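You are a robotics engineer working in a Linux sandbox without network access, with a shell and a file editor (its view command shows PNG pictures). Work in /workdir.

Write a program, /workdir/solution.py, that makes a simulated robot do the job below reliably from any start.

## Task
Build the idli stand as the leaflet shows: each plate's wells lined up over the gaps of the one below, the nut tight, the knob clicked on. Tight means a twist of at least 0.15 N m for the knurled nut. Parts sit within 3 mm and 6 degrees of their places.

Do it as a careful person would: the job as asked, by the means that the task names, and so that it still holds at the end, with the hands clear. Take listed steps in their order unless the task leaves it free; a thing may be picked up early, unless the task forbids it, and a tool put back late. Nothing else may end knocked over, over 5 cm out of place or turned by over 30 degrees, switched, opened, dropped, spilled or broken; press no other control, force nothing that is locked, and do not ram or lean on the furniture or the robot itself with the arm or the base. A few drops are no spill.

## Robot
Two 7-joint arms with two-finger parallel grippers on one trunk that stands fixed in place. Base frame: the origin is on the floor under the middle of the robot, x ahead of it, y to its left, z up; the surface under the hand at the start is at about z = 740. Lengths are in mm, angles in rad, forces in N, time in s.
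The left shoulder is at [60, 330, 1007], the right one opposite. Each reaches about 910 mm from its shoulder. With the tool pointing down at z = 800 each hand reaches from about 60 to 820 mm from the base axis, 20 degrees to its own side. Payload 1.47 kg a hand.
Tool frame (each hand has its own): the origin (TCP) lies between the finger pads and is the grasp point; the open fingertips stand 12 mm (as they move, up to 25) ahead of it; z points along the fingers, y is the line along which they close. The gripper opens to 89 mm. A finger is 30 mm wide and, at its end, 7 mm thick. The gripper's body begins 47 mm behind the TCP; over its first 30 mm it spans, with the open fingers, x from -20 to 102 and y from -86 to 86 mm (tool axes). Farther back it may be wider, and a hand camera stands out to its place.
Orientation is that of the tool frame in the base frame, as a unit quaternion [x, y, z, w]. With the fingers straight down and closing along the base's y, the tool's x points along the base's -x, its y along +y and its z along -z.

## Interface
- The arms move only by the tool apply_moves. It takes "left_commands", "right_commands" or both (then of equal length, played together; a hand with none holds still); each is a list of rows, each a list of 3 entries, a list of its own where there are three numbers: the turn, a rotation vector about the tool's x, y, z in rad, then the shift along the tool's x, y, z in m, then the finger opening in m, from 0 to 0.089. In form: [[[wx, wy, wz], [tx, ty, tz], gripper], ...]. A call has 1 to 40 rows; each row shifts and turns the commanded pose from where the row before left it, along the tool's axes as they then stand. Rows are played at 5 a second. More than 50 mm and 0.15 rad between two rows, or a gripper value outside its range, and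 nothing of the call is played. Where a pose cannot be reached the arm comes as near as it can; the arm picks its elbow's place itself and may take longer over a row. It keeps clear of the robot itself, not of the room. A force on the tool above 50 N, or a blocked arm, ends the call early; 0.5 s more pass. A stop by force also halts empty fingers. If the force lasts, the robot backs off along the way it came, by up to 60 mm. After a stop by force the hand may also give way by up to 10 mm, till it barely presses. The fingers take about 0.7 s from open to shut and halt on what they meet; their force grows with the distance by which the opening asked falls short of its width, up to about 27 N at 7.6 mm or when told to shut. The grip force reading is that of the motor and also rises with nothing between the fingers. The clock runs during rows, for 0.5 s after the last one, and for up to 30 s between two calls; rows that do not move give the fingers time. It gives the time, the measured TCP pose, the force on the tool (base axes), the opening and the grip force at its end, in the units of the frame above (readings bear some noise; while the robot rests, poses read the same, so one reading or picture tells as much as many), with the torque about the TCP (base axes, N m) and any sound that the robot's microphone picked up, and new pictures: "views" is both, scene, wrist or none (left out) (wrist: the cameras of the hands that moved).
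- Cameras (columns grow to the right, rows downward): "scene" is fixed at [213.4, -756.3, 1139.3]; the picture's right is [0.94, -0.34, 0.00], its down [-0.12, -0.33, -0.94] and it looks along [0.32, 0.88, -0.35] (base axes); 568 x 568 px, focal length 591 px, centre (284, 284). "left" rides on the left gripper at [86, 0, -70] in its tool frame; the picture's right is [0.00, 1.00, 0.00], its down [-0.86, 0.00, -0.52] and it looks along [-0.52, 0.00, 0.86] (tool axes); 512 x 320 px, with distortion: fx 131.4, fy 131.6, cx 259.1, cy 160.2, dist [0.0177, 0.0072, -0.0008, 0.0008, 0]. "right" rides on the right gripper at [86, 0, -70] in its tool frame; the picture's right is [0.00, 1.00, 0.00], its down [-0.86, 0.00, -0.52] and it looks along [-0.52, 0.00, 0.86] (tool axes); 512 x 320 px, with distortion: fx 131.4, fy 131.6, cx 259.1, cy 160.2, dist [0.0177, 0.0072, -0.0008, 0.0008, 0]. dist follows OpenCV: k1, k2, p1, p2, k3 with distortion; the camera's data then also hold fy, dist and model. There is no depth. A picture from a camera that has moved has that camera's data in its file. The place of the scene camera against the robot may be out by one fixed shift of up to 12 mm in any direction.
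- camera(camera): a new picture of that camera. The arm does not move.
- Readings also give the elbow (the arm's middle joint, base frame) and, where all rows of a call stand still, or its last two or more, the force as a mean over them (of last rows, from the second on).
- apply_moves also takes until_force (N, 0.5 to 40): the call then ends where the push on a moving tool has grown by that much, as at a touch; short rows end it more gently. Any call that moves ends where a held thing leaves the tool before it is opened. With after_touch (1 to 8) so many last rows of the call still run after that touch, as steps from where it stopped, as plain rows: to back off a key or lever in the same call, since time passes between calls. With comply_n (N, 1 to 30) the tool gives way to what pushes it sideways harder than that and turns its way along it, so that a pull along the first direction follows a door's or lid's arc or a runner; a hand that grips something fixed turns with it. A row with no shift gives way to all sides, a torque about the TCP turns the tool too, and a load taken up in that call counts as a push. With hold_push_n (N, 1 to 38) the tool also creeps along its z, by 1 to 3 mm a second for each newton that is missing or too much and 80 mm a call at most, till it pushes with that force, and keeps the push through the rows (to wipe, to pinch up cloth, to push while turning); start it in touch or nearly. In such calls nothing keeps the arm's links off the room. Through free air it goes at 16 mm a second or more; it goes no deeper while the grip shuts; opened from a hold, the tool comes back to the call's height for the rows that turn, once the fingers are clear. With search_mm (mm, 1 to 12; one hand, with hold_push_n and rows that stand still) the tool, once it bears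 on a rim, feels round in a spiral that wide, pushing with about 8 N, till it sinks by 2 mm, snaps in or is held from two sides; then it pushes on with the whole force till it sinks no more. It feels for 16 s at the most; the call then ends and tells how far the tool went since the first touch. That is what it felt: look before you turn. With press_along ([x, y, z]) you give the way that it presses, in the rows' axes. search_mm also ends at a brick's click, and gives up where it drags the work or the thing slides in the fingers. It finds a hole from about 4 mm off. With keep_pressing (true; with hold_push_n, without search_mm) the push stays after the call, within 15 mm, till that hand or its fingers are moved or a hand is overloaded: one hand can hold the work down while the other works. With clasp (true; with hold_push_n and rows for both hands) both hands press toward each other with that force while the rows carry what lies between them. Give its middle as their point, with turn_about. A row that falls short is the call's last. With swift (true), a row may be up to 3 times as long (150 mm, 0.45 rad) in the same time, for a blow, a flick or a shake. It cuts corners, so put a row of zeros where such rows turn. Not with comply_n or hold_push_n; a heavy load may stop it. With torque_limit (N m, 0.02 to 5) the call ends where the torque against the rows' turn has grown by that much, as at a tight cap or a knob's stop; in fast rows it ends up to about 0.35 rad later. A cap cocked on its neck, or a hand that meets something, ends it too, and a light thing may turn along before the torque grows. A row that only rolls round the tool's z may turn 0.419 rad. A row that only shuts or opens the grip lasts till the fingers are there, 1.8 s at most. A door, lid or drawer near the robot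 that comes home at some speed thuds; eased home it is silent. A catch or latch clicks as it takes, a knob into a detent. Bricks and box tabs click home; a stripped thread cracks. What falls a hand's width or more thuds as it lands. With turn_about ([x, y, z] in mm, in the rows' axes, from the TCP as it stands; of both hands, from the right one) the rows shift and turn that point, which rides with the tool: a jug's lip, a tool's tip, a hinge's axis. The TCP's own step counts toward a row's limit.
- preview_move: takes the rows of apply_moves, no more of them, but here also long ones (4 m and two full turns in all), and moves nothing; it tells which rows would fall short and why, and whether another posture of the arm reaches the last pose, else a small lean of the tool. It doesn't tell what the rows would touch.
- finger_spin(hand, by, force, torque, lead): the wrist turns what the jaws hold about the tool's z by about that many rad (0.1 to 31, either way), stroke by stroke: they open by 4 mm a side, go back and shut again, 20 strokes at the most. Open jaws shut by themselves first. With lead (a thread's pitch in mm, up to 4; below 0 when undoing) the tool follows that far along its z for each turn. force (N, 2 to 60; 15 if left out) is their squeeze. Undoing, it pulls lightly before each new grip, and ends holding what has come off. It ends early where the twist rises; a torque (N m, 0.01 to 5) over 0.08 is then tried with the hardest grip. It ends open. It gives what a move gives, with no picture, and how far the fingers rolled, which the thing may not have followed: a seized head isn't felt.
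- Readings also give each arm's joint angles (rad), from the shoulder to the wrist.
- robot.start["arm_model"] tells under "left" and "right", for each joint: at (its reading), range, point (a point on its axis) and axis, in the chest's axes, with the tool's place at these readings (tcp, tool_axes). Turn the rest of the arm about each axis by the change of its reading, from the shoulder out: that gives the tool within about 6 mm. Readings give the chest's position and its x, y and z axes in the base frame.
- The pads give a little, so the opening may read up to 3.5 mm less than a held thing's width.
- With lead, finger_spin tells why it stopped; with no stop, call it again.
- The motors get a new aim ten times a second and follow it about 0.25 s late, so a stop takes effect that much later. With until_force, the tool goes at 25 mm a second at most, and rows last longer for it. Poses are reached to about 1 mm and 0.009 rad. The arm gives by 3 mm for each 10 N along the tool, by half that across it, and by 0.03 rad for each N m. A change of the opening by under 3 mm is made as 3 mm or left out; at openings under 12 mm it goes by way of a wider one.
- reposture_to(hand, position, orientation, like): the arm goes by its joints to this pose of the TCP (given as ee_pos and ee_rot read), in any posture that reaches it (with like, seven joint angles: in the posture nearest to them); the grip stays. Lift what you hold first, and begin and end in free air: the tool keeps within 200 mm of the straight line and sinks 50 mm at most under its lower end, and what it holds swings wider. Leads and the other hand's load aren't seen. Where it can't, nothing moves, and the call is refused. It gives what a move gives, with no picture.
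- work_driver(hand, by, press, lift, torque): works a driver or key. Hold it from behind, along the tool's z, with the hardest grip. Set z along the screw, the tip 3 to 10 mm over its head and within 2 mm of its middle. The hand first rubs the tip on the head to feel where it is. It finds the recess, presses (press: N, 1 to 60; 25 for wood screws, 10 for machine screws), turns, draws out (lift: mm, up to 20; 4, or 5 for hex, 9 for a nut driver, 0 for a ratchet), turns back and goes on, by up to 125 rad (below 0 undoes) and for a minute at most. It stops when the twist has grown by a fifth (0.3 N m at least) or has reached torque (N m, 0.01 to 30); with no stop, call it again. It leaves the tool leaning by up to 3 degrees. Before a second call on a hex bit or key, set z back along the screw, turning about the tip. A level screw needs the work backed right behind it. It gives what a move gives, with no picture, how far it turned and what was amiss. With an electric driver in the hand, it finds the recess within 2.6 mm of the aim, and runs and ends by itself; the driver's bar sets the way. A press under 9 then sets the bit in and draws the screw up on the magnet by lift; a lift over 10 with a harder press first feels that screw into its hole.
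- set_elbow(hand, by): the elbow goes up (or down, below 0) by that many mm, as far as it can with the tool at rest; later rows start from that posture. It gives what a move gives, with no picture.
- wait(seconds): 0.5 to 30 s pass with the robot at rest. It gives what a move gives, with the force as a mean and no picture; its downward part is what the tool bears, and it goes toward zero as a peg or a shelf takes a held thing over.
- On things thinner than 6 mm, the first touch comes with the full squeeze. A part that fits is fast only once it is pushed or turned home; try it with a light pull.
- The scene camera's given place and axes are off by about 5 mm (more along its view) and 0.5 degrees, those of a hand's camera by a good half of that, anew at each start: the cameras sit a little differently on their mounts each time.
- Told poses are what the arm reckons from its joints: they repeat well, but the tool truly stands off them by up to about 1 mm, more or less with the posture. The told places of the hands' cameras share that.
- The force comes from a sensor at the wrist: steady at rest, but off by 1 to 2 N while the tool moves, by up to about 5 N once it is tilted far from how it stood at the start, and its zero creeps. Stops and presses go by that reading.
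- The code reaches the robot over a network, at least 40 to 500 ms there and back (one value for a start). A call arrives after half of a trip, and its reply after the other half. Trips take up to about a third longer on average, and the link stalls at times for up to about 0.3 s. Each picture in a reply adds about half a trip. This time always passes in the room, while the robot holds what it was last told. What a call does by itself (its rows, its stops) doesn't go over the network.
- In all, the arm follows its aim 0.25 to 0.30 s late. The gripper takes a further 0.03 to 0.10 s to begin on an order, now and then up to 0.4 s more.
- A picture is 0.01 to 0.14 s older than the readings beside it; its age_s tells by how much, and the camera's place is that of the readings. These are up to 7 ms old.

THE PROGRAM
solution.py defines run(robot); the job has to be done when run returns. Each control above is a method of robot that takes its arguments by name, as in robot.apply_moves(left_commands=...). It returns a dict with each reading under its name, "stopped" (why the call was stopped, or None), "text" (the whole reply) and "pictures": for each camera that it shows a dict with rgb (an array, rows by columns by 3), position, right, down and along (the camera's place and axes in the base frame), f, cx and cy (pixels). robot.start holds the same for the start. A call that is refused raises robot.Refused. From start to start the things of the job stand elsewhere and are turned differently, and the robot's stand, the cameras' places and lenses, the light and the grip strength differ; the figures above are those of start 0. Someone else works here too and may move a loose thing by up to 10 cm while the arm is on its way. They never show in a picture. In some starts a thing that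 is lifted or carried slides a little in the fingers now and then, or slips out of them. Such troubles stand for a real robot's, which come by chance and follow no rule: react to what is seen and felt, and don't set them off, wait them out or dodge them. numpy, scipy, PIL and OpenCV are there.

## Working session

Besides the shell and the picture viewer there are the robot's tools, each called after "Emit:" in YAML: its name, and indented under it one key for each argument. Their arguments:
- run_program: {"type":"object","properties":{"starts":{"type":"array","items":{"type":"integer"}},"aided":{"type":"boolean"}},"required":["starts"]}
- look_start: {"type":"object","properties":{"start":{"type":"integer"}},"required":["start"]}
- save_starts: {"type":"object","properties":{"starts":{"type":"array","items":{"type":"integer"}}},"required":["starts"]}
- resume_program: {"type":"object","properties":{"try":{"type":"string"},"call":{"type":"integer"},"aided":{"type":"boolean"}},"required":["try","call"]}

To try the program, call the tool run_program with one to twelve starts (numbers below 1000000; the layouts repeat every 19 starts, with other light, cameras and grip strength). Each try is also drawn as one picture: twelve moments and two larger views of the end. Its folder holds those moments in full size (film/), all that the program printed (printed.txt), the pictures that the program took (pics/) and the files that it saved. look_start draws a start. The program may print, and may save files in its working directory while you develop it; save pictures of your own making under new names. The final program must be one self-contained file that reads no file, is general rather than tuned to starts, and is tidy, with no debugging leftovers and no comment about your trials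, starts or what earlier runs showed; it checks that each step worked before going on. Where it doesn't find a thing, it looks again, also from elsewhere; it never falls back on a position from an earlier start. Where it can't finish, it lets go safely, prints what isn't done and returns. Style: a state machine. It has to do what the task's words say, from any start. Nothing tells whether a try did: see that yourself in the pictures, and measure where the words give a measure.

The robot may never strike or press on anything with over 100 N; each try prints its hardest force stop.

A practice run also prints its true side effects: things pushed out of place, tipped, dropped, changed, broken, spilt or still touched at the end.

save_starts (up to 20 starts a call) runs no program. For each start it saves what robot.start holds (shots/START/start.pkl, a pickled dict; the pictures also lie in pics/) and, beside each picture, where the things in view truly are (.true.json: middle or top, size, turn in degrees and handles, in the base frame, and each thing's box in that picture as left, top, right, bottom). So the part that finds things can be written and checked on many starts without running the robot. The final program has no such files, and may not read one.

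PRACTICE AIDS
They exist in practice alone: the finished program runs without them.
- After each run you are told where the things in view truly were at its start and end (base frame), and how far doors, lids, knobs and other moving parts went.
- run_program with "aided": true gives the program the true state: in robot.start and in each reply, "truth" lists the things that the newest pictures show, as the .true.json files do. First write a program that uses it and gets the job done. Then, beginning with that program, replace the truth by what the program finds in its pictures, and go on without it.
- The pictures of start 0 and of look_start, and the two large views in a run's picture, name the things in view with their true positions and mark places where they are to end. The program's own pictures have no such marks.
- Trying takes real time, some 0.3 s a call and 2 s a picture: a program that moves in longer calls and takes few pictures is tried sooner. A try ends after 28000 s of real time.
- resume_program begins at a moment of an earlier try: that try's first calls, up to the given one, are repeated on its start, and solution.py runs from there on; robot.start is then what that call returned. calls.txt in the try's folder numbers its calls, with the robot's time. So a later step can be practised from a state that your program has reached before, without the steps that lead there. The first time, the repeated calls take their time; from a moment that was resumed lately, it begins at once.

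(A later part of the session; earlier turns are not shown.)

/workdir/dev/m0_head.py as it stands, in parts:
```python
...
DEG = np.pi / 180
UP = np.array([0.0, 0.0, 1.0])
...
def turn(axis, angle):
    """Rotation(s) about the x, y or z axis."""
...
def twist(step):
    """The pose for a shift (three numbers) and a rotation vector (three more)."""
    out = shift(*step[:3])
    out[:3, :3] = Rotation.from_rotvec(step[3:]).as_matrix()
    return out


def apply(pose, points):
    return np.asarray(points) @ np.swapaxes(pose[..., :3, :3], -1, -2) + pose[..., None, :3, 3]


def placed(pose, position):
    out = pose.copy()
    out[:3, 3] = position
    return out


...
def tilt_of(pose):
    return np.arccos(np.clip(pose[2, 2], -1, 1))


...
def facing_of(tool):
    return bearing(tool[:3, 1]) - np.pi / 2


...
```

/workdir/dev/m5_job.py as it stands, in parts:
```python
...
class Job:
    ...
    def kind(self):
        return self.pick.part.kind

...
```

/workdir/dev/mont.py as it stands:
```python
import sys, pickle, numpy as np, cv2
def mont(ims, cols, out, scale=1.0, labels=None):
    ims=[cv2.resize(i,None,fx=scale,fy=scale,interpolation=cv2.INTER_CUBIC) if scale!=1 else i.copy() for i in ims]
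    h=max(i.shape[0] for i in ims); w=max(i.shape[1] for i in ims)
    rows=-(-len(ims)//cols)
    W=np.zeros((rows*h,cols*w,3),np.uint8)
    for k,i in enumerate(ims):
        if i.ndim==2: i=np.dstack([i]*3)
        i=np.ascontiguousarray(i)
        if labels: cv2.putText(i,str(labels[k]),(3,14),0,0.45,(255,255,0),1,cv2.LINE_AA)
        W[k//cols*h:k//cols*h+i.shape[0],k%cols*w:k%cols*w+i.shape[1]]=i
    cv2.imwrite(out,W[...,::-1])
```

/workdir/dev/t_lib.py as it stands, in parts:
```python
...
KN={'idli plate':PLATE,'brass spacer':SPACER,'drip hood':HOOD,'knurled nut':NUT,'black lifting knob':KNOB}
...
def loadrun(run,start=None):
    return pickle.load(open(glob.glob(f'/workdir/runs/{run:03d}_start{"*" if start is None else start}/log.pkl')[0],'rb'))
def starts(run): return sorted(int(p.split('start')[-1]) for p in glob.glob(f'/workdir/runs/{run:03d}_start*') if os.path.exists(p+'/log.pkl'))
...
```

Emit:
run_program:
  starts: [77,79,81,82,84,85,86,87,88,89,92,93]
  aided: true

```text
start 77: the program ran to its end; ended at 1200 s after 520 calls; force stops 0; side effects: none; picture: runs/018_start77/film.png
truly, at the start (base frame, mm): idli stand foot middle [482.0, 54.0, 832.0], turned -116.0 degrees; idli plate middle [393.0, 411.0, 759.0], turned 100.0 degrees; brass spacer middle [500.0, 459.0, 755.0], turned 169.0 degrees; idli plate middle [393.0, 239.0, 759.0], turned 165.0 degrees; brass spacer middle [535.0, 200.0, 759.0], turned 90.0 degrees; idli plate middle [547.0, 325.0, 759.0], turned 130.0 degrees; brass spacer middle [595.0, 200.0, 759.0], turned 90.0 degrees; idli plate middle [376.0, -124.0, 759.0], turned -170.0 degrees; brass spacer middle [517.0, -84.0, 759.0], turned 90.0 degrees; idli plate middle [377.0, -296.0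, 759.0], turned 115.0 degrees; brass spacer middle [519.0, -334.0, 759.0], turned 90.0 degrees; drip hood middle [530.0, -209.0, 759.0], turned 90.0 degrees; knurled nut middle [577.0, -83.0, 755.0], turned 90.0 degrees; black lifting knob middle [579.0, -333.0, 764.0], turned 90.0 degrees; hood board middle [453.0, -209.0, 749.0], turned -90.0 degrees; plate board middle [470.0, 325.0, 749.0], turned -90.0 degrees
truly, at the end (base frame, mm): idli stand foot middle [482.0, 51.0, 832.0], turned -133.0 degrees; idli plate middle [482.0, 51.0, 839.0], turned 3.0 degrees; idli plate middle [482.0, 51.0, 815.0], turned -177.0 degrees; idli plate middle [482.0, 51.0, 863.0], turned 63.0 degrees; idli plate middle [481.0, 52.0, 791.0], turned -117.0 degrees; idli plate middle [482.0, 51.0, 767.0], turned -177.0 degrees; drip hood middle [482.0, 51.0, 887.0], turned 120.0 degrees; knurled nut middle [482.0, 51.0, 903.0], turned 108.0 degrees; black lifting knob middle [482.0, 51.0, 928.0], turned 150.0 degrees; plate board middle [470.0, 325.0, 749.0], turned -90.0 degrees; folded orange t-shirt middle [485.0, -744.0, 771.0], turned -89.0 degrees; folded white t-shirt middle [495.0, -740.0, 750.0], turned -91.0 degrees; red napkin middle [627.0, 627.0, 755.0], its own corners [[659.0, 660.0, 741.0], [709.0, 610.0, 741.0], [672.0, 549.0, 741.0], [536.0, 702.0, 741.0]], 32% lying open; hood board middle [453.0, -209.0, 749.0], turned -90.0 degrees
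The idli stand is built.

start 79: the program ran to its end; ended at 1212 s after 539 calls; force stops 0; side effects: none; picture: runs/018_start79/film.png
truly, at the start (base frame, mm): idli stand foot middle [633.0, 64.0, 832.0], turned 90.0 degrees; idli plate middle [543.0, 411.0, 759.0], turned 100.0 degrees; brass spacer middle [714.0, 465.0, 755.0], turned -105.0 degrees; idli plate middle [543.0, 239.0, 759.0], turned 165.0 degrees; brass spacer middle [690.0, 184.0, 757.0], turned 35.0 degrees; idli plate middle [697.0, 325.0, 759.0], turned 130.0 degrees; brass spacer middle [745.0, 200.0, 759.0], turned 90.0 degrees; idli plate middle [542.0, -124.0, 759.0], turned -170.0 degrees; brass spacer middle [881.0, -223.0, 746.0], turned -89.0 degrees; idli plate middle [543.0, -296.0, 759.0], turned 115.0 degrees; brass spacer middle [683.0, -317.0, 755.0], turned -149.0 degrees; drip hood middle [697.0, -210.0, 759.0], turned 90.0 degrees; knurled nut middle [744.0, -85.0, 755.0], turned 90.0 degrees; black lifting knob middle [745.0, -335.0, 764.0], turned 90.0 degrees; hood board middle [620.0, -210.0, 749.0], turned -90.0 degrees; plate board middle [620.0, 325.0, 749.0], turned -90.0 degrees
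truly, at the end (base frame, mm): idli stand foot middle [637.0, 68.0, 832.0], turned 90.0 degrees; idli plate middle [637.0, 68.0, 815.0], turned 61.0 degrees; idli plate middle [637.0, 67.0, 839.0], turned 122.0 degrees; idli plate middle [636.0, 67.0, 863.0], turned 61.0 degrees; idli plate middle [636.0, 68.0, 791.0], turned -119.0 degrees; brass spacer middle [881.0, -223.0, 746.0], turned -89.0 degrees; idli plate middle [637.0, 67.0, 767.0], turned -180.0 degrees; drip hood middle [697.0, -210.0, 759.0], turned 90.0 degrees; knurled nut middle [744.0, -85.0, 755.0], turned 90.0 degrees; black lifting knob middle [745.0, -335.0, 764.0], turned 90.0 degrees; striped tea towel middle [166.0, 830.0, 987.0], its own corners [[307.0, 837.0, 862.0], [32.0, 843.0, 861.0], [32.0, 821.0, 870.0], [305.0, 825.0, 869.0]], 6% lying open; plate board middle [620.0, 325.0, 749.0], turned -90.0 degrees
Not done: spacer (step 10), hood (step 1

start 81: the program ran to its end; ended at 1397 s after 605 calls; force stops 0; side effects: none; picture: runs/018_start81/film.png
truly, at the start (base frame, mm): idli stand foot middle [433.0, 101.0, 832.0], turned -86.0 degrees; idli plate middle [355.0, 547.0, 756.0], turned 40.0 degrees; brass spacer middle [501.0, 537.0, 755.0], turned 1.0 degrees; idli plate middle [343.0, 289.0, 759.0], turned 165.0 degrees; brass spacer middle [492.0, 334.0, 755.0], turned 105.0 degrees; idli plate middle [604.0, 441.0, 756.0], turned -88.0 degrees; brass spacer middle [477.0, 237.0, 758.0], turned 111.0 degrees; idli plate middle [343.0, -69.0, 759.0], turned -170.0 degrees; brass spacer middle [485.0, -30.0, 759.0], turned 90.0 degrees; idli plate middle [343.0, -241.0, 759.0], turned 115.0 degrees; brass spacer middle [596.0, -218.0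, 746.0], turned 75.0 degrees; drip hood middle [497.0, -155.0, 759.0], turned 90.0 degrees; knurled nut middle [560.0, -27.0, 755.0], turned -143.0 degrees; black lifting knob middle [545.0, -280.0, 764.0], turned 90.0 degrees; hood board middle [420.0, -155.0, 749.0], turned -90.0 degrees; plate board middle [420.0, 375.0, 749.0], turned -90.0 degrees
truly, at the end (base frame, mm): idli stand foot middle [433.0, 100.0, 832.0], turned -86.0 degrees; idli plate middle [433.0, 100.0, 839.0], turned -76.0 degrees; idli plate middle [433.0, 101.0, 815.0], turned 104.0 degrees; idli plate middle [433.0, 100.0, 863.0], turned -137.0 degrees; idli plate middle [433.0, 100.0, 791.0], turned 165.0 degrees; idli plate middle [433.0, 100.0, 767.0], turned 105.0 degrees; drip hood middle [433.0, 100.0, 887.0], turned 95.0 degrees; knurled nut middle [433.0, 100.0, 903.0], turned -127.0 degrees; black lifting knob middle [433.0, 100.0, 928.0], turned 93.0 degrees; plate board middle [420.0, 375.0, 749.0], turned -90.0 degrees; folded orange t-shirt middle [435.0, -695.0, 771.0], turned -89.0 degrees; folded white t-shirt middle [445.0, -691.0, 750.0], turned -91.0 degrees; red napkin middle [578.0, 676.0, 755.0], its own corners [[609.0, 710.0, 741.0], [659.0, 660.0, 741.0], [622.0, 598.0, 741.0], [486.0, 752.0, 741.0]], 32% lying open; hood board middle [420.0, -155.0, 749.0], turned -90.0 degrees
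The idli stand is built.

start 82: the program ran to its end; ended at 1260 s after 508 calls; force stops 0; side effects: none; picture: runs/018_start82/film.png
truly, at the start (base frame, mm): idli stand foot middle [542.0, 146.0, 832.0], turned 87.0 degrees; idli plate middle [404.0, 566.0, 758.0], turned 9.0 degrees; brass spacer middle [573.0, 585.0, 755.0], turned 9.0 degrees; idli plate middle [443.0, 339.0, 759.0], turned 165.0 degrees; brass spacer middle [608.0, 293.0, 755.0], turned -41.0 degrees; idli plate middle [597.0, 425.0, 759.0], turned 130.0 degrees; brass spacer middle [645.0, 300.0, 759.0], turned 90.0 degrees; idli plate middle [437.0, -17.0, 759.0], turned -171.0 degrees; brass spacer middle [638.0, 31.0, 755.0], turned 44.0 degrees; idli plate middle [434.0, -189.0, 759.0], turned 114.0 degrees; brass spacer middle [575.0, -231.0, 759.0], turned 89.0 degrees; drip hood middle [589.0, -106.0, 759.0], turned 89.0 degrees; knurled nut middle [705.0, -141.0, 746.0], turned -15.0 degrees; black lifting knob middle [685.0, -236.0, 755.0], turned 102.0 degrees; hood board middle [512.0, -104.0, 749.0], turned -91.0 degrees; plate board middle [520.0, 425.0, 749.0], turned -90.0 degrees
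truly, at the end (base frame, mm): idli stand foot middle [540.0, 149.0, 832.0], turned 49.0 degrees; idli plate middle [540.0, 150.0, 839.0], turned -38.0 degrees; idli plate middle [539.0, 149.0, 815.0], turned 142.0 degrees; idli plate middle [540.0, 149.0, 863.0], turned 22.0 degrees; idli plate middle [540.0, 149.0, 791.0], turned -158.0 degrees; idli plate middle [539.0, 149.0, 767.0], turned 142.0 degrees; drip hood middle [540.0, 149.0, 887.0], turned 88.0 degrees; knurled nut middle [540.0, 149.0, 903.0], turned -15.0 degrees; black lifting knob middle [540.0, 150.0, 929.0], turned 152.0 degrees; plate board middle [520.0, 425.0, 749.0], turned -90.0 degrees; folded orange t-shirt middle [535.0, -645.0, 771.0], turned -89.0 degrees; folded white t-shirt middle [545.0, -641.0, 750.0], turned -91.0 degrees
The idli stand is built.

start 84: the program ran to its end; ended at 1186 s after 459 calls; force stops 0; side effects: none; picture: runs/018_start84/film.png
truly, at the start (base frame, mm): idli stand foot middle [599.0, 114.0, 832.0], turned -94.0 degrees; idli plate middle [446.0, 481.0, 759.0], turned -104.0 degrees; brass spacer middle [667.0, 537.0, 755.0], turned -131.0 degrees; idli plate middle [493.0, 289.0, 759.0], turned 165.0 degrees; brass spacer middle [635.0, 250.0, 759.0], turned 90.0 degrees; idli plate middle [647.0, 375.0, 759.0], turned 130.0 degrees; brass spacer middle [695.0, 250.0, 759.0], turned 90.0 degrees; idli plate middle [493.0, -69.0, 759.0], turned -170.0 degrees; brass spacer middle [635.0, -30.0, 759.0], turned 90.0 degrees; idli plate middle [493.0, -241.0, 759.0], turned 115.0 degrees; brass spacer middle [651.0, -278.0, 758.0], turned 36.0 degrees; drip hood middle [647.0, -155.0, 759.0], turned 90.0 degrees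; knurled nut middle [691.0, -18.0, 755.0], turned 121.0 degrees; black lifting knob middle [803.0, -283.0, 755.0], turned 176.0 degrees; plate board middle [570.0, 375.0, 749.0], turned -90.0 degrees; hood board middle [570.0, -155.0, 749.0], turned -90.0 degrees
truly, at the end (base frame, mm): idli stand foot middle [598.0, 113.0, 832.0], turned -104.0 degrees; idli plate middle [598.0, 113.0, 839.0], turned -130.0 degrees; idli plate middle [598.0, 113.0, 815.0], turned 171.0 degrees; idli plate middle [599.0, 114.0, 863.0], turned 50.0 degrees; idli plate middle [598.0, 114.0, 791.0], turned -130.0 degrees; idli plate middle [598.0, 113.0, 767.0], turned 170.0 degrees; drip hood middle [598.0, 113.0, 887.0], turned 114.0 degrees; knurled nut middle [598.0, 113.0, 903.0], turned 113.0 degrees; black lifting knob middle [598.0, 113.0, 928.0], turned -154.0 degrees; plate board middle [570.0, 375.0, 749.0], turned -90.0 degrees; folded orange t-shirt middle [585.0, -694.0, 771.0], turned -89.0 degrees; folded white t-shirt middle [595.0, -690.0, 750.0], turned -91.0 degrees
The idli stand is built.

start 85: the program ran to its end; ended at 766 s after 384 calls; force stops 0; side effects: none; picture: runs/018_start85/film.png
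truly, at the start (base frame, mm): idli stand foot middle [440.0, 66.0, 832.0], turned -9.0 degrees; idli plate middle [393.0, 411.0, 759.0], turned 100.0 degrees; brass spacer middle [620.0, 496.0, 751.0], turned -15.0 degrees; idli plate middle [393.0, 239.0, 759.0], turned 165.0 degrees; brass spacer middle [548.0, 192.0, 758.0], turned -150.0 degrees; idli plate middle [547.0, 325.0, 759.0], turned 130.0 degrees; brass spacer middle [595.0, 200.0, 759.0], turned 90.0 degrees; idli plate middle [391.0, -114.0, 759.0], turned -172.0 degrees; brass spacer middle [534.0, -80.0, 759.0], turned 88.0 degrees; idli plate middle [386.0, -286.0, 759.0], turned 113.0 degrees; brass spacer middle [526.0, -330.0, 759.0], turned 88.0 degrees; drip hood middle [542.0, -205.0, 759.0], turned 88.0 degrees; knurled nut middle [743.0, -261.0, 746.0], turned -148.0 degrees; black lifting knob middle [600.0, -335.0, 764.0], turned 106.0 degrees; hood board middle [465.0, -203.0, 749.0], turned -92.0 degrees; plate board middle [470.0, 325.0, 749.0], turned -90.0 degrees
truly, at the end (base frame, mm): idli stand foot middle [440.0, 66.0, 832.0], turned -9.0 degrees; idli plate middle [440.0, 66.0, 815.0], turned 76.0 degrees; brass spacer middle [620.0, 496.0, 751.0], turned -15.0 degrees; idli plate middle [440.0, 67.0, 791.0], turned 136.0 degrees; brass spacer middle [440.0, 66.0, 832.0], turned -175.0 degrees; idli plate middle [547.0, 325.0, 759.0], turned 130.0 degrees; brass spacer middle [595.0, 200.0, 759.0], turned 90.0 degrees; idli plate middle [441.0, 66.0, 767.0], turned -164.0 degrees; idli plate middle [573.0, 388.0, 768.0], turned 128.0 degrees; drip hood middle [542.0, -205.0, 759.0], turned 88.0 degrees; knurled nut middle [743.0, -261.0, 746.0], turned -148.0 degrees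; black lifting knob middle [600.0, -335.0, 764.0], turned 106.0 degrees; plate board middle [470.0, 325.0, 749.0], turned -90.0 degrees; folded orange t-shirt middle [485.0, -744.0, 771.0], turned -89.0 degrees; folded white t-shirt middle [495.0, -740.0, 750.0], turned -91.0 degrees; red napkin middle [627.0, 627.0, 755.0], its own corners [[659.0, 660.0, 741.0], [709.0, 610.0, 741.0], [672.0, 549.0, 741.0], [536.0, 702.0, 741.0]], 32% lying open
Not done: plate (step 7), spacer (step 8

start 86: the program ran to its end; ended at 578 s after 275 calls; force stops 0; side effects: idli plate on the floor; picture: runs/018_start86/film.png
truly, at the start (base frame, mm): idli stand foot middle [661.0, 5.0, 832.0], turned -10.0 degrees; idli plate middle [500.0, 374.0, 759.0], turned 174.0 degrees; brass spacer middle [627.0, 408.0, 755.0], turned -118.0 degrees; idli plate middle [543.0, 189.0, 759.0], turned 165.0 degrees; brass spacer middle [685.0, 150.0, 759.0], turned 90.0 degrees; idli plate middle [697.0, 275.0, 759.0], turned 130.0 degrees; brass spacer middle [761.0, 146.0, 757.0], turned 94.0 degrees; idli plate middle [543.0, -169.0, 759.0], turned -170.0 degrees; brass spacer middle [685.0, -130.0, 759.0], turned 90.0 degrees; idli plate middle [543.0, -341.0, 759.0], turned 115.0 degrees; brass spacer middle [685.0, -380.0, 759.0], turned 90.0 degrees; drip hood middle [697.0, -255.0, 759.0], turned 90.0 degrees; knurled nut middle [849.0, -344.0, 746.0], turned -110.0 degrees; black lifting knob middle [737.0, -373.0, 764.0], turned 42.0 degrees; plate board middle [620.0, 275.0, 749.0], turned -90.0 degrees; hood board middle [620.0, -255.0, 749.0], turned -90.0 degrees
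truly, at the end (base frame, mm): idli stand foot middle [668.0, 5.0, 832.0], turned -10.0 degrees; idli plate middle [500.0, 374.0, 759.0], turned 174.0 degrees; brass spacer middle [627.0, 408.0, 755.0], turned -118.0 degrees; idli plate middle [267.0, 136.0, 26.0], turned -149.0 degrees; brass spacer middle [685.0, 150.0, 759.0], turned 90.0 degrees; idli plate middle [697.0, 275.0, 759.0], turned 130.0 degrees; brass spacer middle [761.0, 146.0, 757.0], turned 94.0 degrees; idli plate middle [669.0, 4.0, 791.0], turned -114.0 degrees; brass spacer middle [685.0, -130.0, 759.0], turned 90.0 degrees; idli plate middle [668.0, 5.0, 767.0], turned -164.0 degrees; drip hood middle [697.0, -255.0, 759.0], turned 90.0 degrees; knurled nut middle [849.0, -344.0, 746.0], turned -110.0 degrees; black lifting knob middle [737.0, -373.0, 764.0], turned 42.0 degrees; striped tea towel middle [166.0, 780.0, 987.0], its own corners [[307.0, 787.0, 862.0], [32.0, 793.0, 861.0], [32.0, 771.0, 870.0], [305.0, 775.0, 869.0]], 6% lying open; plate board middle [620.0, 275.0, 749.0], turned -90.0 degrees; hood board middle [620.0, -255.0, 749.0], turned -90.0 degrees
Not done: plate (step 3), spacer (step 4

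start 87: the program ran to its end; ended at 1280 s after 551 calls; force stops 0; side effects: none; picture: runs/018_start87/film.png
truly, at the start (base frame, mm): idli stand foot middle [615.0, 106.0, 832.0], turned -99.0 degrees; idli plate middle [543.0, 461.0, 759.0], turned 100.0 degrees; brass spacer middle [730.0, 509.0, 755.0], turned 94.0 degrees; idli plate middle [543.0, 289.0, 759.0], turned 165.0 degrees; brass spacer middle [685.0, 250.0, 759.0], turned 90.0 degrees; idli plate middle [697.0, 375.0, 759.0], turned 130.0 degrees; brass spacer middle [745.0, 250.0, 759.0], turned 90.0 degrees; idli plate middle [537.0, -71.0, 759.0], turned -173.0 degrees; brass spacer middle [882.0, -191.0, 746.0], turned 142.0 degrees; idli plate middle [528.0, -243.0, 759.0], turned 112.0 degrees; brass spacer middle [795.0, -275.0, 746.0], turned 115.0 degrees; drip hood middle [687.0, -166.0, 759.0], turned 87.0 degrees; knurled nut middle [741.0, -43.0, 755.0], turned 87.0 degrees; black lifting knob middle [728.0, -293.0, 764.0], turned 87.0 degrees; hood board middle [610.0, -162.0, 749.0], turned -93.0 degrees; plate board middle [620.0, 375.0, 749.0], turned -90.0 degrees
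truly, at the end (base frame, mm): idli stand foot middle [619.0, 103.0, 832.0], turned -110.0 degrees; idli plate middle [620.0, 103.0, 815.0], turned 78.0 degrees; idli plate middle [619.0, 103.0, 838.0], turned 137.0 degrees; idli plate middle [620.0, 104.0, 862.0], turned 77.0 degrees; idli plate middle [620.0, 104.0, 791.0], turned 138.0 degrees; idli plate middle [620.0, 104.0, 767.0], turned 79.0 degrees; drip hood middle [620.0, 103.0, 886.0], turned 85.0 degrees; knurled nut middle [619.0, 103.0, 902.0], turned -30.0 degrees; black lifting knob middle [619.0, 103.0, 929.0], turned 146.0 degrees; plate board middle [620.0, 375.0, 749.0], turned -90.0 degrees; folded orange t-shirt middle [635.0, -695.0, 771.0], turned -89.0 degrees; folded white t-shirt middle [645.0, -691.0, 750.0], turned -91.0 degrees
The idli stand is built.

start 88: the program ran to its end; ended at 1232 s after 475 calls; force stops 0; side effects: none; picture: runs/018_start88/film.png
truly, at the start (base frame, mm): idli stand foot middle [515.0, 114.0, 832.0], turned -75.0 degrees; idli plate middle [393.0, 461.0, 759.0], turned 100.0 degrees; brass spacer middle [577.0, 520.0, 755.0], turned 30.0 degrees; idli plate middle [346.0, 203.0, 756.0], turned 100.0 degrees; brass spacer middle [553.0, 233.0, 755.0], turned 161.0 degrees; idli plate middle [547.0, 375.0, 759.0], turned 130.0 degrees; brass spacer middle [595.0, 250.0, 759.0], turned 90.0 degrees; idli plate middle [393.0, -69.0, 759.0], turned -170.0 degrees; brass spacer middle [535.0, -30.0, 759.0], turned 90.0 degrees; idli plate middle [393.0, -241.0, 759.0], turned 115.0 degrees; brass spacer middle [535.0, -280.0, 759.0], turned 90.0 degrees; drip hood middle [547.0, -155.0, 759.0], turned 90.0 degrees; knurled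 nut middle [595.0, -30.0, 755.0], turned 90.0 degrees; black lifting knob middle [595.0, -280.0, 764.0], turned 90.0 degrees; hood board middle [470.0, -155.0, 749.0], turned -90.0 degrees; plate board middle [470.0, 375.0, 749.0], turned -90.0 degrees
truly, at the end (base frame, mm): idli stand foot middle [516.0, 119.0, 832.0], turned -89.0 degrees; idli plate middle [516.0, 119.0, 839.0], turned 29.0 degrees; idli plate middle [517.0, 118.0, 815.0], turned 90.0 degrees; idli plate middle [517.0, 119.0, 863.0], turned 89.0 degrees; idli plate middle [516.0, 119.0, 791.0], turned 151.0 degrees; idli plate middle [516.0, 119.0, 767.0], turned 90.0 degrees; drip hood middle [516.0, 119.0, 887.0], turned 98.0 degrees; knurled nut middle [516.0, 119.0, 903.0], turned 90.0 degrees; black lifting knob middle [516.0, 119.0, 928.0], turned 135.0 degrees; plate board middle [470.0, 375.0, 749.0], turned -90.0 degrees; folded orange t-shirt middle [485.0, -694.0, 771.0], turned -89.0 degrees; folded white t-shirt middle [495.0, -690.0, 750.0], turned -91.0 degrees; red napkin middle [627.0, 677.0, 755.0], its own corners [[659.0, 710.0, 741.0], [709.0, 660.0, 741.0], [672.0, 599.0, 741.0], [536.0, 752.0, 741.0]], 32% lying open
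The idli stand is built.

start 89: the program ran to its end; ended at 1207 s after 495 calls; force stops 0; side effects: none; picture: runs/018_start89/film.png
truly, at the start (base frame, mm): idli stand foot middle [661.0, 201.0, 832.0], turned -88.0 degrees; idli plate middle [543.0, 561.0, 759.0], turned 100.0 degrees; brass spacer middle [668.0, 634.0, 755.0], turned 157.0 degrees; idli plate middle [478.0, 227.0, 750.0], turned -77.0 degrees; brass spacer middle [688.0, 332.0, 755.0], turned -84.0 degrees; idli plate middle [697.0, 475.0, 759.0], turned 130.0 degrees; brass spacer middle [744.0, 335.0, 758.0], turned 173.0 degrees; idli plate middle [527.0, 29.0, 759.0], turned -170.0 degrees; brass spacer middle [668.0, 69.0, 759.0], turned 90.0 degrees; idli plate middle [528.0, -143.0, 759.0], turned 115.0 degrees; brass spacer middle [652.0, -184.0, 755.0], turned -10.0 degrees; drip hood middle [681.0, -56.0, 759.0], turned 90.0 degrees; knurled nut middle [728.0, 70.0, 755.0], turned 90.0 degrees; black lifting knob middle [789.0, -165.0, 755.0], turned -84.0 degrees; plate board middle [620.0, 475.0, 749.0], turned -90.0 degrees; hood board middle [604.0, -56.0, 749.0], turned -90.0 degrees
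truly, at the end (base frame, mm): idli stand foot middle [662.0, 202.0, 832.0], turned -92.0 degrees; idli plate middle [662.0, 202.0, 791.0], turned 86.0 degrees; idli plate middle [662.0, 202.0, 767.0], turned -93.0 degrees; idli plate middle [662.0, 202.0, 838.0], turned 87.0 degrees; idli plate middle [662.0, 201.0, 815.0], turned 146.0 degrees; idli plate middle [662.0, 202.0, 862.0], turned 146.0 degrees; drip hood middle [662.0, 202.0, 886.0], turned 97.0 degrees; knurled nut middle [662.0, 202.0, 902.0], turned -14.0 degrees; black lifting knob middle [662.0, 202.0, 928.0], turned -70.0 degrees; plate board middle [620.0, 475.0, 749.0], turned -90.0 degrees; folded orange t-shirt middle [635.0, -594.0, 771.0], turned -89.0 degrees; folded white t-shirt middle [645.0, -590.0, 750.0], turned -91.0 degrees
The idli stand is built.

start 92: the program ran to its end; ended at 1617 s after 735 calls; force stops 0; side effects: idli plate was dropped, not set down; idli plate was dropped, not set down; idli plate was dropped, not set down; picture: runs/018_start92/film.png
truly, at the start (base frame, mm): idli stand foot middle [523.0, 111.0, 832.0], turned -174.0 degrees; idli plate middle [385.0, 427.0, 759.0], turned -25.0 degrees; brass spacer middle [591.0, 552.0, 749.0], turned 21.0 degrees; idli plate middle [347.0, 209.0, 755.0], turned -1.0 degrees; brass spacer middle [562.0, 318.0, 755.0], turned 10.0 degrees; idli plate middle [637.0, 424.0, 757.0], turned 4.0 degrees; brass spacer middle [517.0, 295.0, 755.0], turned -122.0 degrees; idli plate middle [393.0, -69.0, 759.0], turned -170.0 degrees; brass spacer middle [535.0, -30.0, 759.0], turned 90.0 degrees; idli plate middle [380.0, -253.0, 759.0], turned 94.0 degrees; brass spacer middle [535.0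, -280.0, 759.0], turned 90.0 degrees; drip hood middle [547.0, -155.0, 759.0], turned 90.0 degrees; knurled nut middle [702.0, -223.0, 746.0], turned -59.0 degrees; black lifting knob middle [595.0, -280.0, 764.0], turned 90.0 degrees; hood board middle [470.0, -155.0, 749.0], turned -90.0 degrees; plate board middle [470.0, 375.0, 749.0], turned -90.0 degrees
truly, at the end (base frame, mm): idli stand foot middle [516.0, 108.0, 832.0], turned -172.0 degrees; idli plate middle [515.0, 108.0, 792.0], turned -76.0 degrees; brass spacer middle [591.0, 552.0, 749.0], turned 21.0 degrees; idli plate middle [515.0, 108.0, 816.0], turned -14.0 degrees; idli plate middle [611.0, 146.0, 781.0], turned 17.0 degrees; idli plate middle [516.0, 107.0, 767.0], turned -121.0 degrees; brass spacer middle [516.0, 108.0, 833.0], turned 162.0 degrees; idli plate middle [596.0, 200.0, 752.0], turned 54.0 degrees; drip hood middle [547.0, -155.0, 759.0], turned 90.0 degrees; knurled nut middle [702.0, -223.0, 746.0], turned -59.0 degrees; black lifting knob middle [595.0, -280.0, 764.0], turned 90.0 degrees; plate board middle [470.0, 375.0, 749.0], turned -90.0 degrees; folded orange t-shirt middle [485.0, -695.0, 771.0], turned -89.0 degrees; folded white t-shirt middle [495.0, -691.0, 750.0], turned -91.0 degrees; red napkin middle [628.0, 676.0, 755.0], its own corners [[659.0, 710.0, 741.0], [709.0, 660.0, 741.0], [672.0, 598.0, 741.0], [536.0, 752.0, 741.0]], 32% lying open
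Not done: plate (step 7), spacer (step 8

start 93: the program ran to its end; ended at 1244 s after 582 calls; force stops 0; side effects: none; picture: runs/018_start93/film.png
truly, at the start (base frame, mm): idli stand foot middle [433.0, 112.0, 832.0], turned -10.0 degrees; idli plate middle [343.0, 461.0, 759.0], turned 100.0 degrees; brass spacer middle [548.0, 556.0, 749.0], turned -168.0 degrees; idli plate middle [313.0, 289.0, 759.0], turned 0.0 degrees; brass spacer middle [485.0, 250.0, 759.0], turned 90.0 degrees; idli plate middle [517.0, 421.0, 759.0], turned 174.0 degrees; brass spacer middle [545.0, 250.0, 759.0], turned 90.0 degrees; idli plate middle [343.0, -69.0, 759.0], turned -170.0 degrees; brass spacer middle [485.0, -30.0, 759.0], turned 90.0 degrees; idli plate middle [343.0, -241.0, 759.0], turned 115.0 degrees; brass spacer middle [484.0, -263.0, 757.0], turned 153.0 degrees; drip hood middle [497.0, -155.0, 759.0], turned 90.0 degrees; knurled nut middle [717.0, -166.0, 746.0], turned 91.0 degrees; black lifting knob middle [545.0, -280.0, 764.0], turned 90.0 degrees; plate board middle [420.0, 375.0, 749.0], turned -90.0 degrees; hood board middle [420.0, -155.0, 749.0], turned -90.0 degrees
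truly, at the end (base frame, mm): idli stand foot middle [433.0, 112.0, 832.0], turned -10.0 degrees; idli plate middle [434.0, 112.0, 839.0], turned 135.0 degrees; brass spacer middle [548.0, 556.0, 749.0], turned -168.0 degrees; idli plate middle [434.0, 112.0, 815.0], turned -45.0 degrees; brass spacer middle [434.0, 112.0, 831.0], turned 60.0 degrees; idli plate middle [433.0, 111.0, 863.0], turned 75.0 degrees; brass spacer middle [433.0, 112.0, 855.0], turned 54.0 degrees; idli plate middle [433.0, 111.0, 791.0], turned -104.0 degrees; brass spacer middle [433.0, 112.0, 807.0], turned 109.0 degrees; idli plate middle [433.0, 113.0, 767.0], turned -164.0 degrees; drip hood middle [497.0, -155.0, 759.0], turned 90.0 degrees; knurled nut middle [717.0, -166.0, 746.0], turned 91.0 degrees; black lifting knob middle [545.0, -280.0, 764.0], turned 90.0 degrees; plate board middle [420.0, 375.0, 749.0], turned -90.0 degrees; folded orange t-shirt middle [435.0, -695.0, 771.0], turned -89.0 degrees; folded white t-shirt middle [445.0, -691.0, 750.0], turned -91.0 degrees
Not done: spacer (step 10), hood (step 1
```

```bash
cd /workdir/runs; cat > ../dev/tr.sh <<'E'
#!/bin/bash
# tr.sh run : troubles of each start
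for d in /workdir/runs/$(printf %03d $1)_start*; do echo "== ${d##*_}"; awk '/^\[/{last=$1" "$3} /^!!/{s=substr($0,4,95); if(s==p){n++}else{if(n)print "    x" n+1; n=0; print "  " last " " s}; p=s} /STAGE/{print "  " $0} /Traceback|Error/{print} END{if(n)print "    x" n+1}' $d/trace.txt; done
E
chmod +x ../dev/tr.sh; ../dev/tr.sh 18
```

```text
== start77
  [10 c327 seat: the hood does not go down to its seat
  [11 c401 carry: the right arm was stopped: stopped in row 5 (right hand): the held thing left the tool; 
  [13 c518 The idli stand is built.
== start79
  [0 c36 seat: the plate does not go down to its seat
  [1 c92 approach: the spacer is not where it was seen
  [9 c384 choose: no spacer is in sight and in reach
  [9 t928 c406 cpu0] choose spacer right [ 878.4 -224.6  746.5] cost 1.31 STAGE
  [9 c406 approach: the spacer is not where it was seen
  [9 c429 choose: no spacer is in sight and in reach
  [9 t1141 c510 cpu0] choose spacer right [ 875.5 -227.8  746.5] cost 1.72 STAGE
    x6
  [9 c538 Not done: spacer (step 10), hood (step 11), nut (step 12), knob (step 13)
== start81
  [2 c75 grasp: the right arm was stopped: stopped in row 4 (right hand): the held thing left the tool; 
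  [9 c395 seat: the spacer does not go down to its seat
  [13 c603 The idli stand is built.
== start82
  [4 c167 seat: the plate does not go down to its seat
  [13 c505 The idli stand is built.
== start84
  [13 c456 The idli stand is built.
== start85
  [0 c26 carry: the right arm was stopped: stopped (right hand): the held thing left the tool; the comma
  [6 c238 choose: no plate is in sight and in reach
    x8
  [6 c383 Not done: plate (step 7), spacer (step 8), plate (step 9), spacer (step 10), hood (step 11), nu
== start86
  [0 c20 grasp: the right arm was stopped: stopped in row 5 (right hand): the held thing left the tool; 
  [2 c109 approach: the plate is not where it was seen
  [2 c160 seat: the plate has left the fingers
  [2 c161 regrip: the right arm fell short
  [2 c168 regrip: the plate is not on the rod
  [2 c203 carry: the stand is not where it was seen
    x4
  [2 c268 finish: the right arm was stopped: stopped (right hand): the held thing left the tool; the comm
  [2 c268 Not done: plate (step 3), spacer (step 4), plate (step 5), spacer (step 6), plate (step 7), spa
== start87
  [4 c180 seat: the plate does not go down to its seat
  [5 c256 seat: the spacer does not go down to its seat
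  [13 c549 The idli stand is built.
== start88
  [3 c118 seat: the spacer does not go down to its seat
  [13 c473 The idli stand is built.
== start89
  [8 c261 approach: the plate is not where it was seen
  [13 c492 The idli stand is built.
== start92
  [0 c26 carry: the right arm was stopped: stopped (right hand): the held thing left the tool; the comma
  [0 c51 approach: the plate is not where it was seen
  [2 c146 carry: the right arm was stopped: stopped (right hand): the held thing left the tool; the comma
  [4 c228 carry: the left arm was stopped: stopped (left hand): the held thing left the tool; the command
  [4 t575 c255 cpu2] choose plate right [459.2 184.8 766. ] cost 0.31 STAGE
  [4 c260 grasp: the right arm was stopped: stopped in row 6 (right hand): the held thing left the tool; 
    x2
  [4 c352 seat: the plate does not go down to its seat
  [4 c398 thread: the right arm fell short
  [5 c460 seat: the spacer does not go down to its seat
  [6 t1177 c531 cpu1] choose plate left [596.8 197.9 757.7] cost 0.20 STAGE
  [6 t1194 c539 cpu1] choose plate left [596.1 198.5 755.9] cost 0.94 STAGE
  [6 c553 grasp: something is in the way of the plate
  [6 t1280 c579 cpu1] choose plate left [598.  198.  757.1] cost 1.22 STAGE
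  [6 t1302 c588 cpu1] choose plate left [596.7 199.2 756.9] cost 1.64 STAGE
  [6 t1321 c597 cpu1] choose plate left [596.1 198.3 756.1] cost 1.85 STAGE
  [6 c605 choose: no plate is in sight and in reach
  [6 t1386 c629 cpu1] choose plate left [598.6 198.2 759.1] cost 2.16 STAGE
    x7
  [6 c734 Not done: plate (step 7), spacer (step 8), plate (step 9), spacer (step 10), hood (step 11), nu
== start93
  [6 c204 approach: the plate is not where it was seen
  [9 c342 approach: the spacer is not where it was seen
    x2
  [9 c415 choose: no spacer is in sight and in reach
  [9 c448 approach: the spacer is not where it was seen
  [9 c485 choose: no spacer is in sight and in reach
    x4
  [9 c578 Not done: spacer (step 10), hood (step 11), nut (step 12), knob (step 13)
```

```bash
cd /workdir/runs; for s in 77 79 81 82 87 88 92; do echo == $s; grep -v held 018_start$s/trace.txt | awk '/thread /{buf=$0"\n"; next} /feel/{buf=buf substr($0,11) " |"} /^!! seat/{print buf}' | sed 's/  */ /g; s/False/F/g; s/True/T/g' | cut -c1-520; done
```

```text
== 77
[10 t692 c327 cpu0] thread [483.3 53.3 916. ] 
T [483.3 53.4 892.4] dF [-0.1 0.1 -0.2] |T [483.6 52.8 893. ] dF [-0.4 -0.9 1.1] |T [483.6 52.8 893.5] dF [0.5 0.3 1.4] |T [483.4 52.6 893.3] dF [-0.1 0.5 1.5] |F [483.5 52.7 893.3] dF [-0.7 0.6 2.1] |F [483.5 52.6 893. ] dF [-0.8 0.9 2.4] |T [483.5 52.7 893. ] dF [ 0.9 -2. -2.9] |T [483.6 51.9 893.3] dF [-0.5 -0.6 1.7] |F [483.1 51.5 894.3] dF [-0.5 0.6 2.7] |T [483.3 51.4 893.3] dF [-0.3 -1.1 -0.5] |T [482.8 50.8 894. ] dF [-2.5 0.4 1.9] |
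== 79
[0 t76 c36 cpu0] thread [634.3 64.6 917.5] 
T [634. 64.5 891.9] dF [ 0.2 -0.1 -0.5] |T [634.2 64.8 891.7] dF [ 0.6 0.5 -0.3] |T [635.2 65. 891.7] dF [1.4 0.8 0.1] |T [636.1 66. 891.6] dF [ 0.6 0.6 -0.3] |T [635.7 66. 891.6] dF [1.2 1.4 0.2] |T [636.8 67.1 892.6] dF [0.2 0.8 0.7] |T [637.5 67.6 892.5] dF [0.8 1.3 2.2] |T [637.1 68.2 891.5] dF [ 1.6 0.8 -0.4] |
== 81
[9 t840 c395 cpu0] thread [433.8 100.8 916.6] 
T [433.5 100.6 915.5] dF [-0.1 0.1 0.6] |T [433.5 100.7 915.4] dF [-0.4 0.1 1.1] |T [433.5 100.5 915.5] dF [-0.2 -0.1 0.5] |T [433.4 100.6 915.4] dF [-0.3 -0.5 1.2] |T [433.3 100.5 915.6] dF [ 0. -0.3 0.8] |T [433.6 100.8 915.4] dF [-0.2 0.5 0.7] |T [433.4 100.7 915.3] dF [ 0.4 -0.3 0.8] |T [433.4 100.5 915.5] dF [-0.1 -0.1 0.5] |
== 82
[4 t379 c167 cpu0] thread [539.5 146.5 917.6] 
T [539.2 146.4 892.8] dF [-0.1 0.1 1.2] |T [539.2 146.2 892.5] dF [-0.1 0.6 -0.1] |T [539.5 147. 893. ] dF [0.1 2.1 1.9] |T [539.9 147.5 893.1] dF [0.3 1.5 0.4] |T [539.8 148.6 893. ] dF [0.2 1.9 0.2] |T [539.9 149.3 893. ] dF [0.3 1.7 1.3] |T [540.2 150. 893. ] dF [0. 1.5 1. ] |T [540.3 150.4 893.2] dF [-0.3 1.6 1.3] |
== 87
[4 t374 c180 cpu0] thread [616.6 104.8 917.2] 
T [616.4 104.4 892.7] dF [0. 0.1 0. ] |T [616.7 104.5 892. ] dF [ 0.2 0.2 -0.1] |T [616.5 104.3 892. ] dF [-0.2 -0.1 0.1] |T [616.4 104.2 891.8] dF [ 0.4 -0.2 -0.3] |T [616.6 104.7 892. ] dF [ 0.1 0. -0.1] |T [616.6 104.7 891.6] dF [ 0.7 -0.4 0.2] |T [617.2 104.8 892.8] dF [ 1.5 -0.4 1.4] |T [617.3 104.6 892.8] dF [ 1.4 -1.2 1. ] |
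[5 t531 c256 cpu0] thread [617.8 104.6 916.9] 
T [617.7 104.9 892.8] dF [-0.1 0. -0.1] |T [617.6 104.5 892.9] dF [ 0.5 -0.5 0. ] |T [617.9 104.1 893.5] dF [ 1.6 -1.6 0.7] |T [618. 103.7 893.3] dF [ 1.9 -1.4 0.7] |T [619.1 103.1 893.7] dF [ 1.4 -1.9 0.7] |T [619.5 102.7 893.4] dF [ 1.7 -1.7 1.3] |T [619.8 102.7 893.4] dF [ 1.4 -1.4 0.5] |T [620.4 101.9 893.1] dF [ 2.1 -1.7 0.4] |
== 88
[3 t284 c118 cpu0] thread [513.7 116.1 917.3] 
T [514.1 116.1 892.8] dF [0.6 0.7 0.9] |T [514.6 116.6 892.7] dF [0.7 1.5 1. ] |T [514.9 116.9 892.7] dF [0.6 2.1 0.4] |T [514.5 117.8 892.9] dF [0. 1.7 0.7] |T [515. 118.1 893. ] dF [-0.3 1.8 0.1] |T [515. 119.4 892.7] dF [-0.3 1.6 0.6] |T [515.2 120. 893. ] dF [-0.7 1.4 0.5] |T [514.9 120.2 892.9] dF [-1. 0.9 0.9] |
== 92
[4 t787 c352 cpu0] thread [525.4 109.7 918.2] 
T [525.2 110.4 911.4] dF [-0.3 0.2 0.1] |T [524.9 110. 911.5] dF [0. 0. 0.7] |T [523.9 109.3 909.9] dF [-0.1 -0.6 1.6] |T [524.3 108.4 912.1] dF [-0.4 -0.9 1.6] |T [524.7 108.4 913.6] dF [-0.8 -1.3 1.5] |T [523.8 107.1 914.1] dF [1. 2.7 0.1] |T [523.8 107.8 912.8] dF [-0.9 0.8 -0.2] |T [522.6 107.4 911.1] dF [-1.9 1.4 0.6] |
[5 t1021 c460 cpu0] thread [516.8 109.3 917.3] 
T [516.4 109.4 893.4] dF [-0.4 0. -0.3] |T [516.8 109.4 893.3] dF [-0.8 0.9 1.4] |T [516.2 109.3 893.3] dF [-0.2 -0.1 1.2] |T [516.3 109.3 893.4] dF [0.1 0.2 1.2] |T [516.5 109.6 893.7] dF [-0.8 1. 1. ] |T [515.9 109.7 893.5] dF [-0.3 0.2 0.9] |T [516.3 109.7 893.4] dF [-0.5 -0.3 1. ] |T [515.9 109.7 893.4] dF [-0.1 -0.1 0.4] |
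```

```bash
cd /workdir/dev; cat > t_slip.py <<'E'
# slides and drops: true centre of the held thing in the facing frame, changes between pictures
from t_lib import *
n=0
for run in map(int,sys.argv[1:]):
 for st in starts(run):
  L=loadrun(run,st); last=None; out=[]; g=0
  for i,e in enumerate(L):
    kw=e['kw']; c='left' if ('left_commands' in kw or kw.get('hand')=='left') else 'right'
    if c+'_ee_pos' not in e or not e['extra'].get('kind'): continue
    T=placed(twist(np.r_[0,0,0,Rotation.from_quat(e[c+'_ee_rot']).as_rotvec()]),e[c+'_ee_pos'])
    if e['tag']=='grasp' and 'hold' not in e and e[c+'_gripper_force']>10: T0,t0,last=T,e['clock'],None; g+=1; path=0; P=T[:3,3]; continue
    if 'hold' not in e: continue
    path+=np.linalg.norm(T[:3,3]-P); P=T[:3,3]
    w='%s%d %s dt%.0f path%.0f up%.0f'%(e['extra']['kind'][:2],e['extra']['step'],e['tag'][:3]+'/'+e['name'][:3],e['clock']-t0,path,T[2,3]-T0[2,3])
    if 'left the tool' in (e.get('stopped') or ''): out.append('DROP c%d %s'%(e['call'],w)); continue
    if c in e.get('pictures',{}) and e.get('truth') and e[c+'_opening']>10 and e[c+'_gripper_force']>10:
        tip=apply(T,[[0,0,20]])[0]
        ts=[t for t in e['truth'] if KN.get(t['name']) and KN[t['name']].name==e['extra']['kind']]
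        if not ts: continue
        t=min(ts,key=lambda t:np.linalg.norm(t['centre']-tip)); kind=KN[t['name']]
        if np.linalg.norm(t['centre']-tip)>40: continue
        F=placed(turn('z',facing_of(T)),T[:3,3]); now=apply(np.linalg.inv(T),[t['centre']])[0]
        bel=T@e['hold']; dt=t['tilt']-tilt_of(bel)/DEG
        if last is None: last=apply(e['hold'],[[0,0,(kind.length-kind.hang)/2]])[0]+apply(np.linalg.inv(T),[T[:3,3]+UP])[0]; lt=0
        d=F[:3,:3].T@T[:3,:3]@(now-last)
        if np.linalg.norm(d)>2.6 or abs(dt-lt)>3.5: out.append('slide c%d %s %s tilt %d(%.0f)'%(e['call'],w,d.round(0),t['tilt'],tilt_of(bel)/DEG))
        last,lt=now,dt
  print(st,'grasps',g); [print('   ',o) for o in out]
E
python3 t_slip.py 18
```

```text
77 grasps 15
    DROP c402 nu11 car/app dt5 path153 up153
79 grasps 10
81 grasps 15
    DROP c80 pl2 gra/app dt3 path49 up49
    slide c178 pl4 car/app dt12 path512 up229 [ 0. -0. -3.] tilt 1(0)
    slide c329 sp9 gra/app dt4 path55 up55 [-3.  0. -3.] tilt 0(47)
    slide c332 sp9 car/app dt10 path734 up194 [ 0.  0. -1.] tilt 47(0)
    slide c384 sp9 car/app dt91 path1141 up194 [-1. -0.  1.] tilt 32(0)
82 grasps 14
    slide c250 sp5 gra/app dt4 path56 up56 [-3.  0. -0.] tilt 0(0)
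    slide c357 sp9 gra/app dt4 path54 up54 [-3. -1. -0.] tilt 0(0)
84 grasps 13
    slide c64 sp1 car/app dt10 path719 up199 [-0. -0.  1.] tilt 3(0)
85 grasps 7
    DROP c28 pl0 car/rep dt8 path632 up230
86 grasps 8
    DROP c25 pl0 gra/app dt3 path53 up53
    slide c166 pl2 reg/app dt40 path869 up34 [ 4. -0. -2.] tilt 0(0)
    DROP c273 pl2 set/rep dt14 path800 up240
87 grasps 15
88 grasps 14
89 grasps 13
    slide c55 sp1 gra/app dt3 path55 up55 [-3.  0.  0.] tilt 0(0)
    slide c232 sp7 gra/app dt3 path55 up55 [-3.  1.  2.] tilt 15(17)
    slide c235 sp7 car/app dt9 path418 up198 [ 0. -1.  0.] tilt 2(0)
92 grasps 14
    DROP c28 pl0 car/rep dt9 path643 up231
    DROP c148 pl2 car/rep dt9 path333 up235
    slide c228 pl4 gra/app dt4 path55 up54 [-3. -0. -1.] tilt 7(7)
    DROP c230 pl4 car/rep dt9 path514 up238
    DROP c265 pl4 gra/app dt4 path56 up56
    DROP c300 pl4 gra/app dt4 path55 up55
    slide c328 pl4 gra/app dt4 path54 up54 [-5.  0. -1.] tilt 34(4)
93 grasps 9
```

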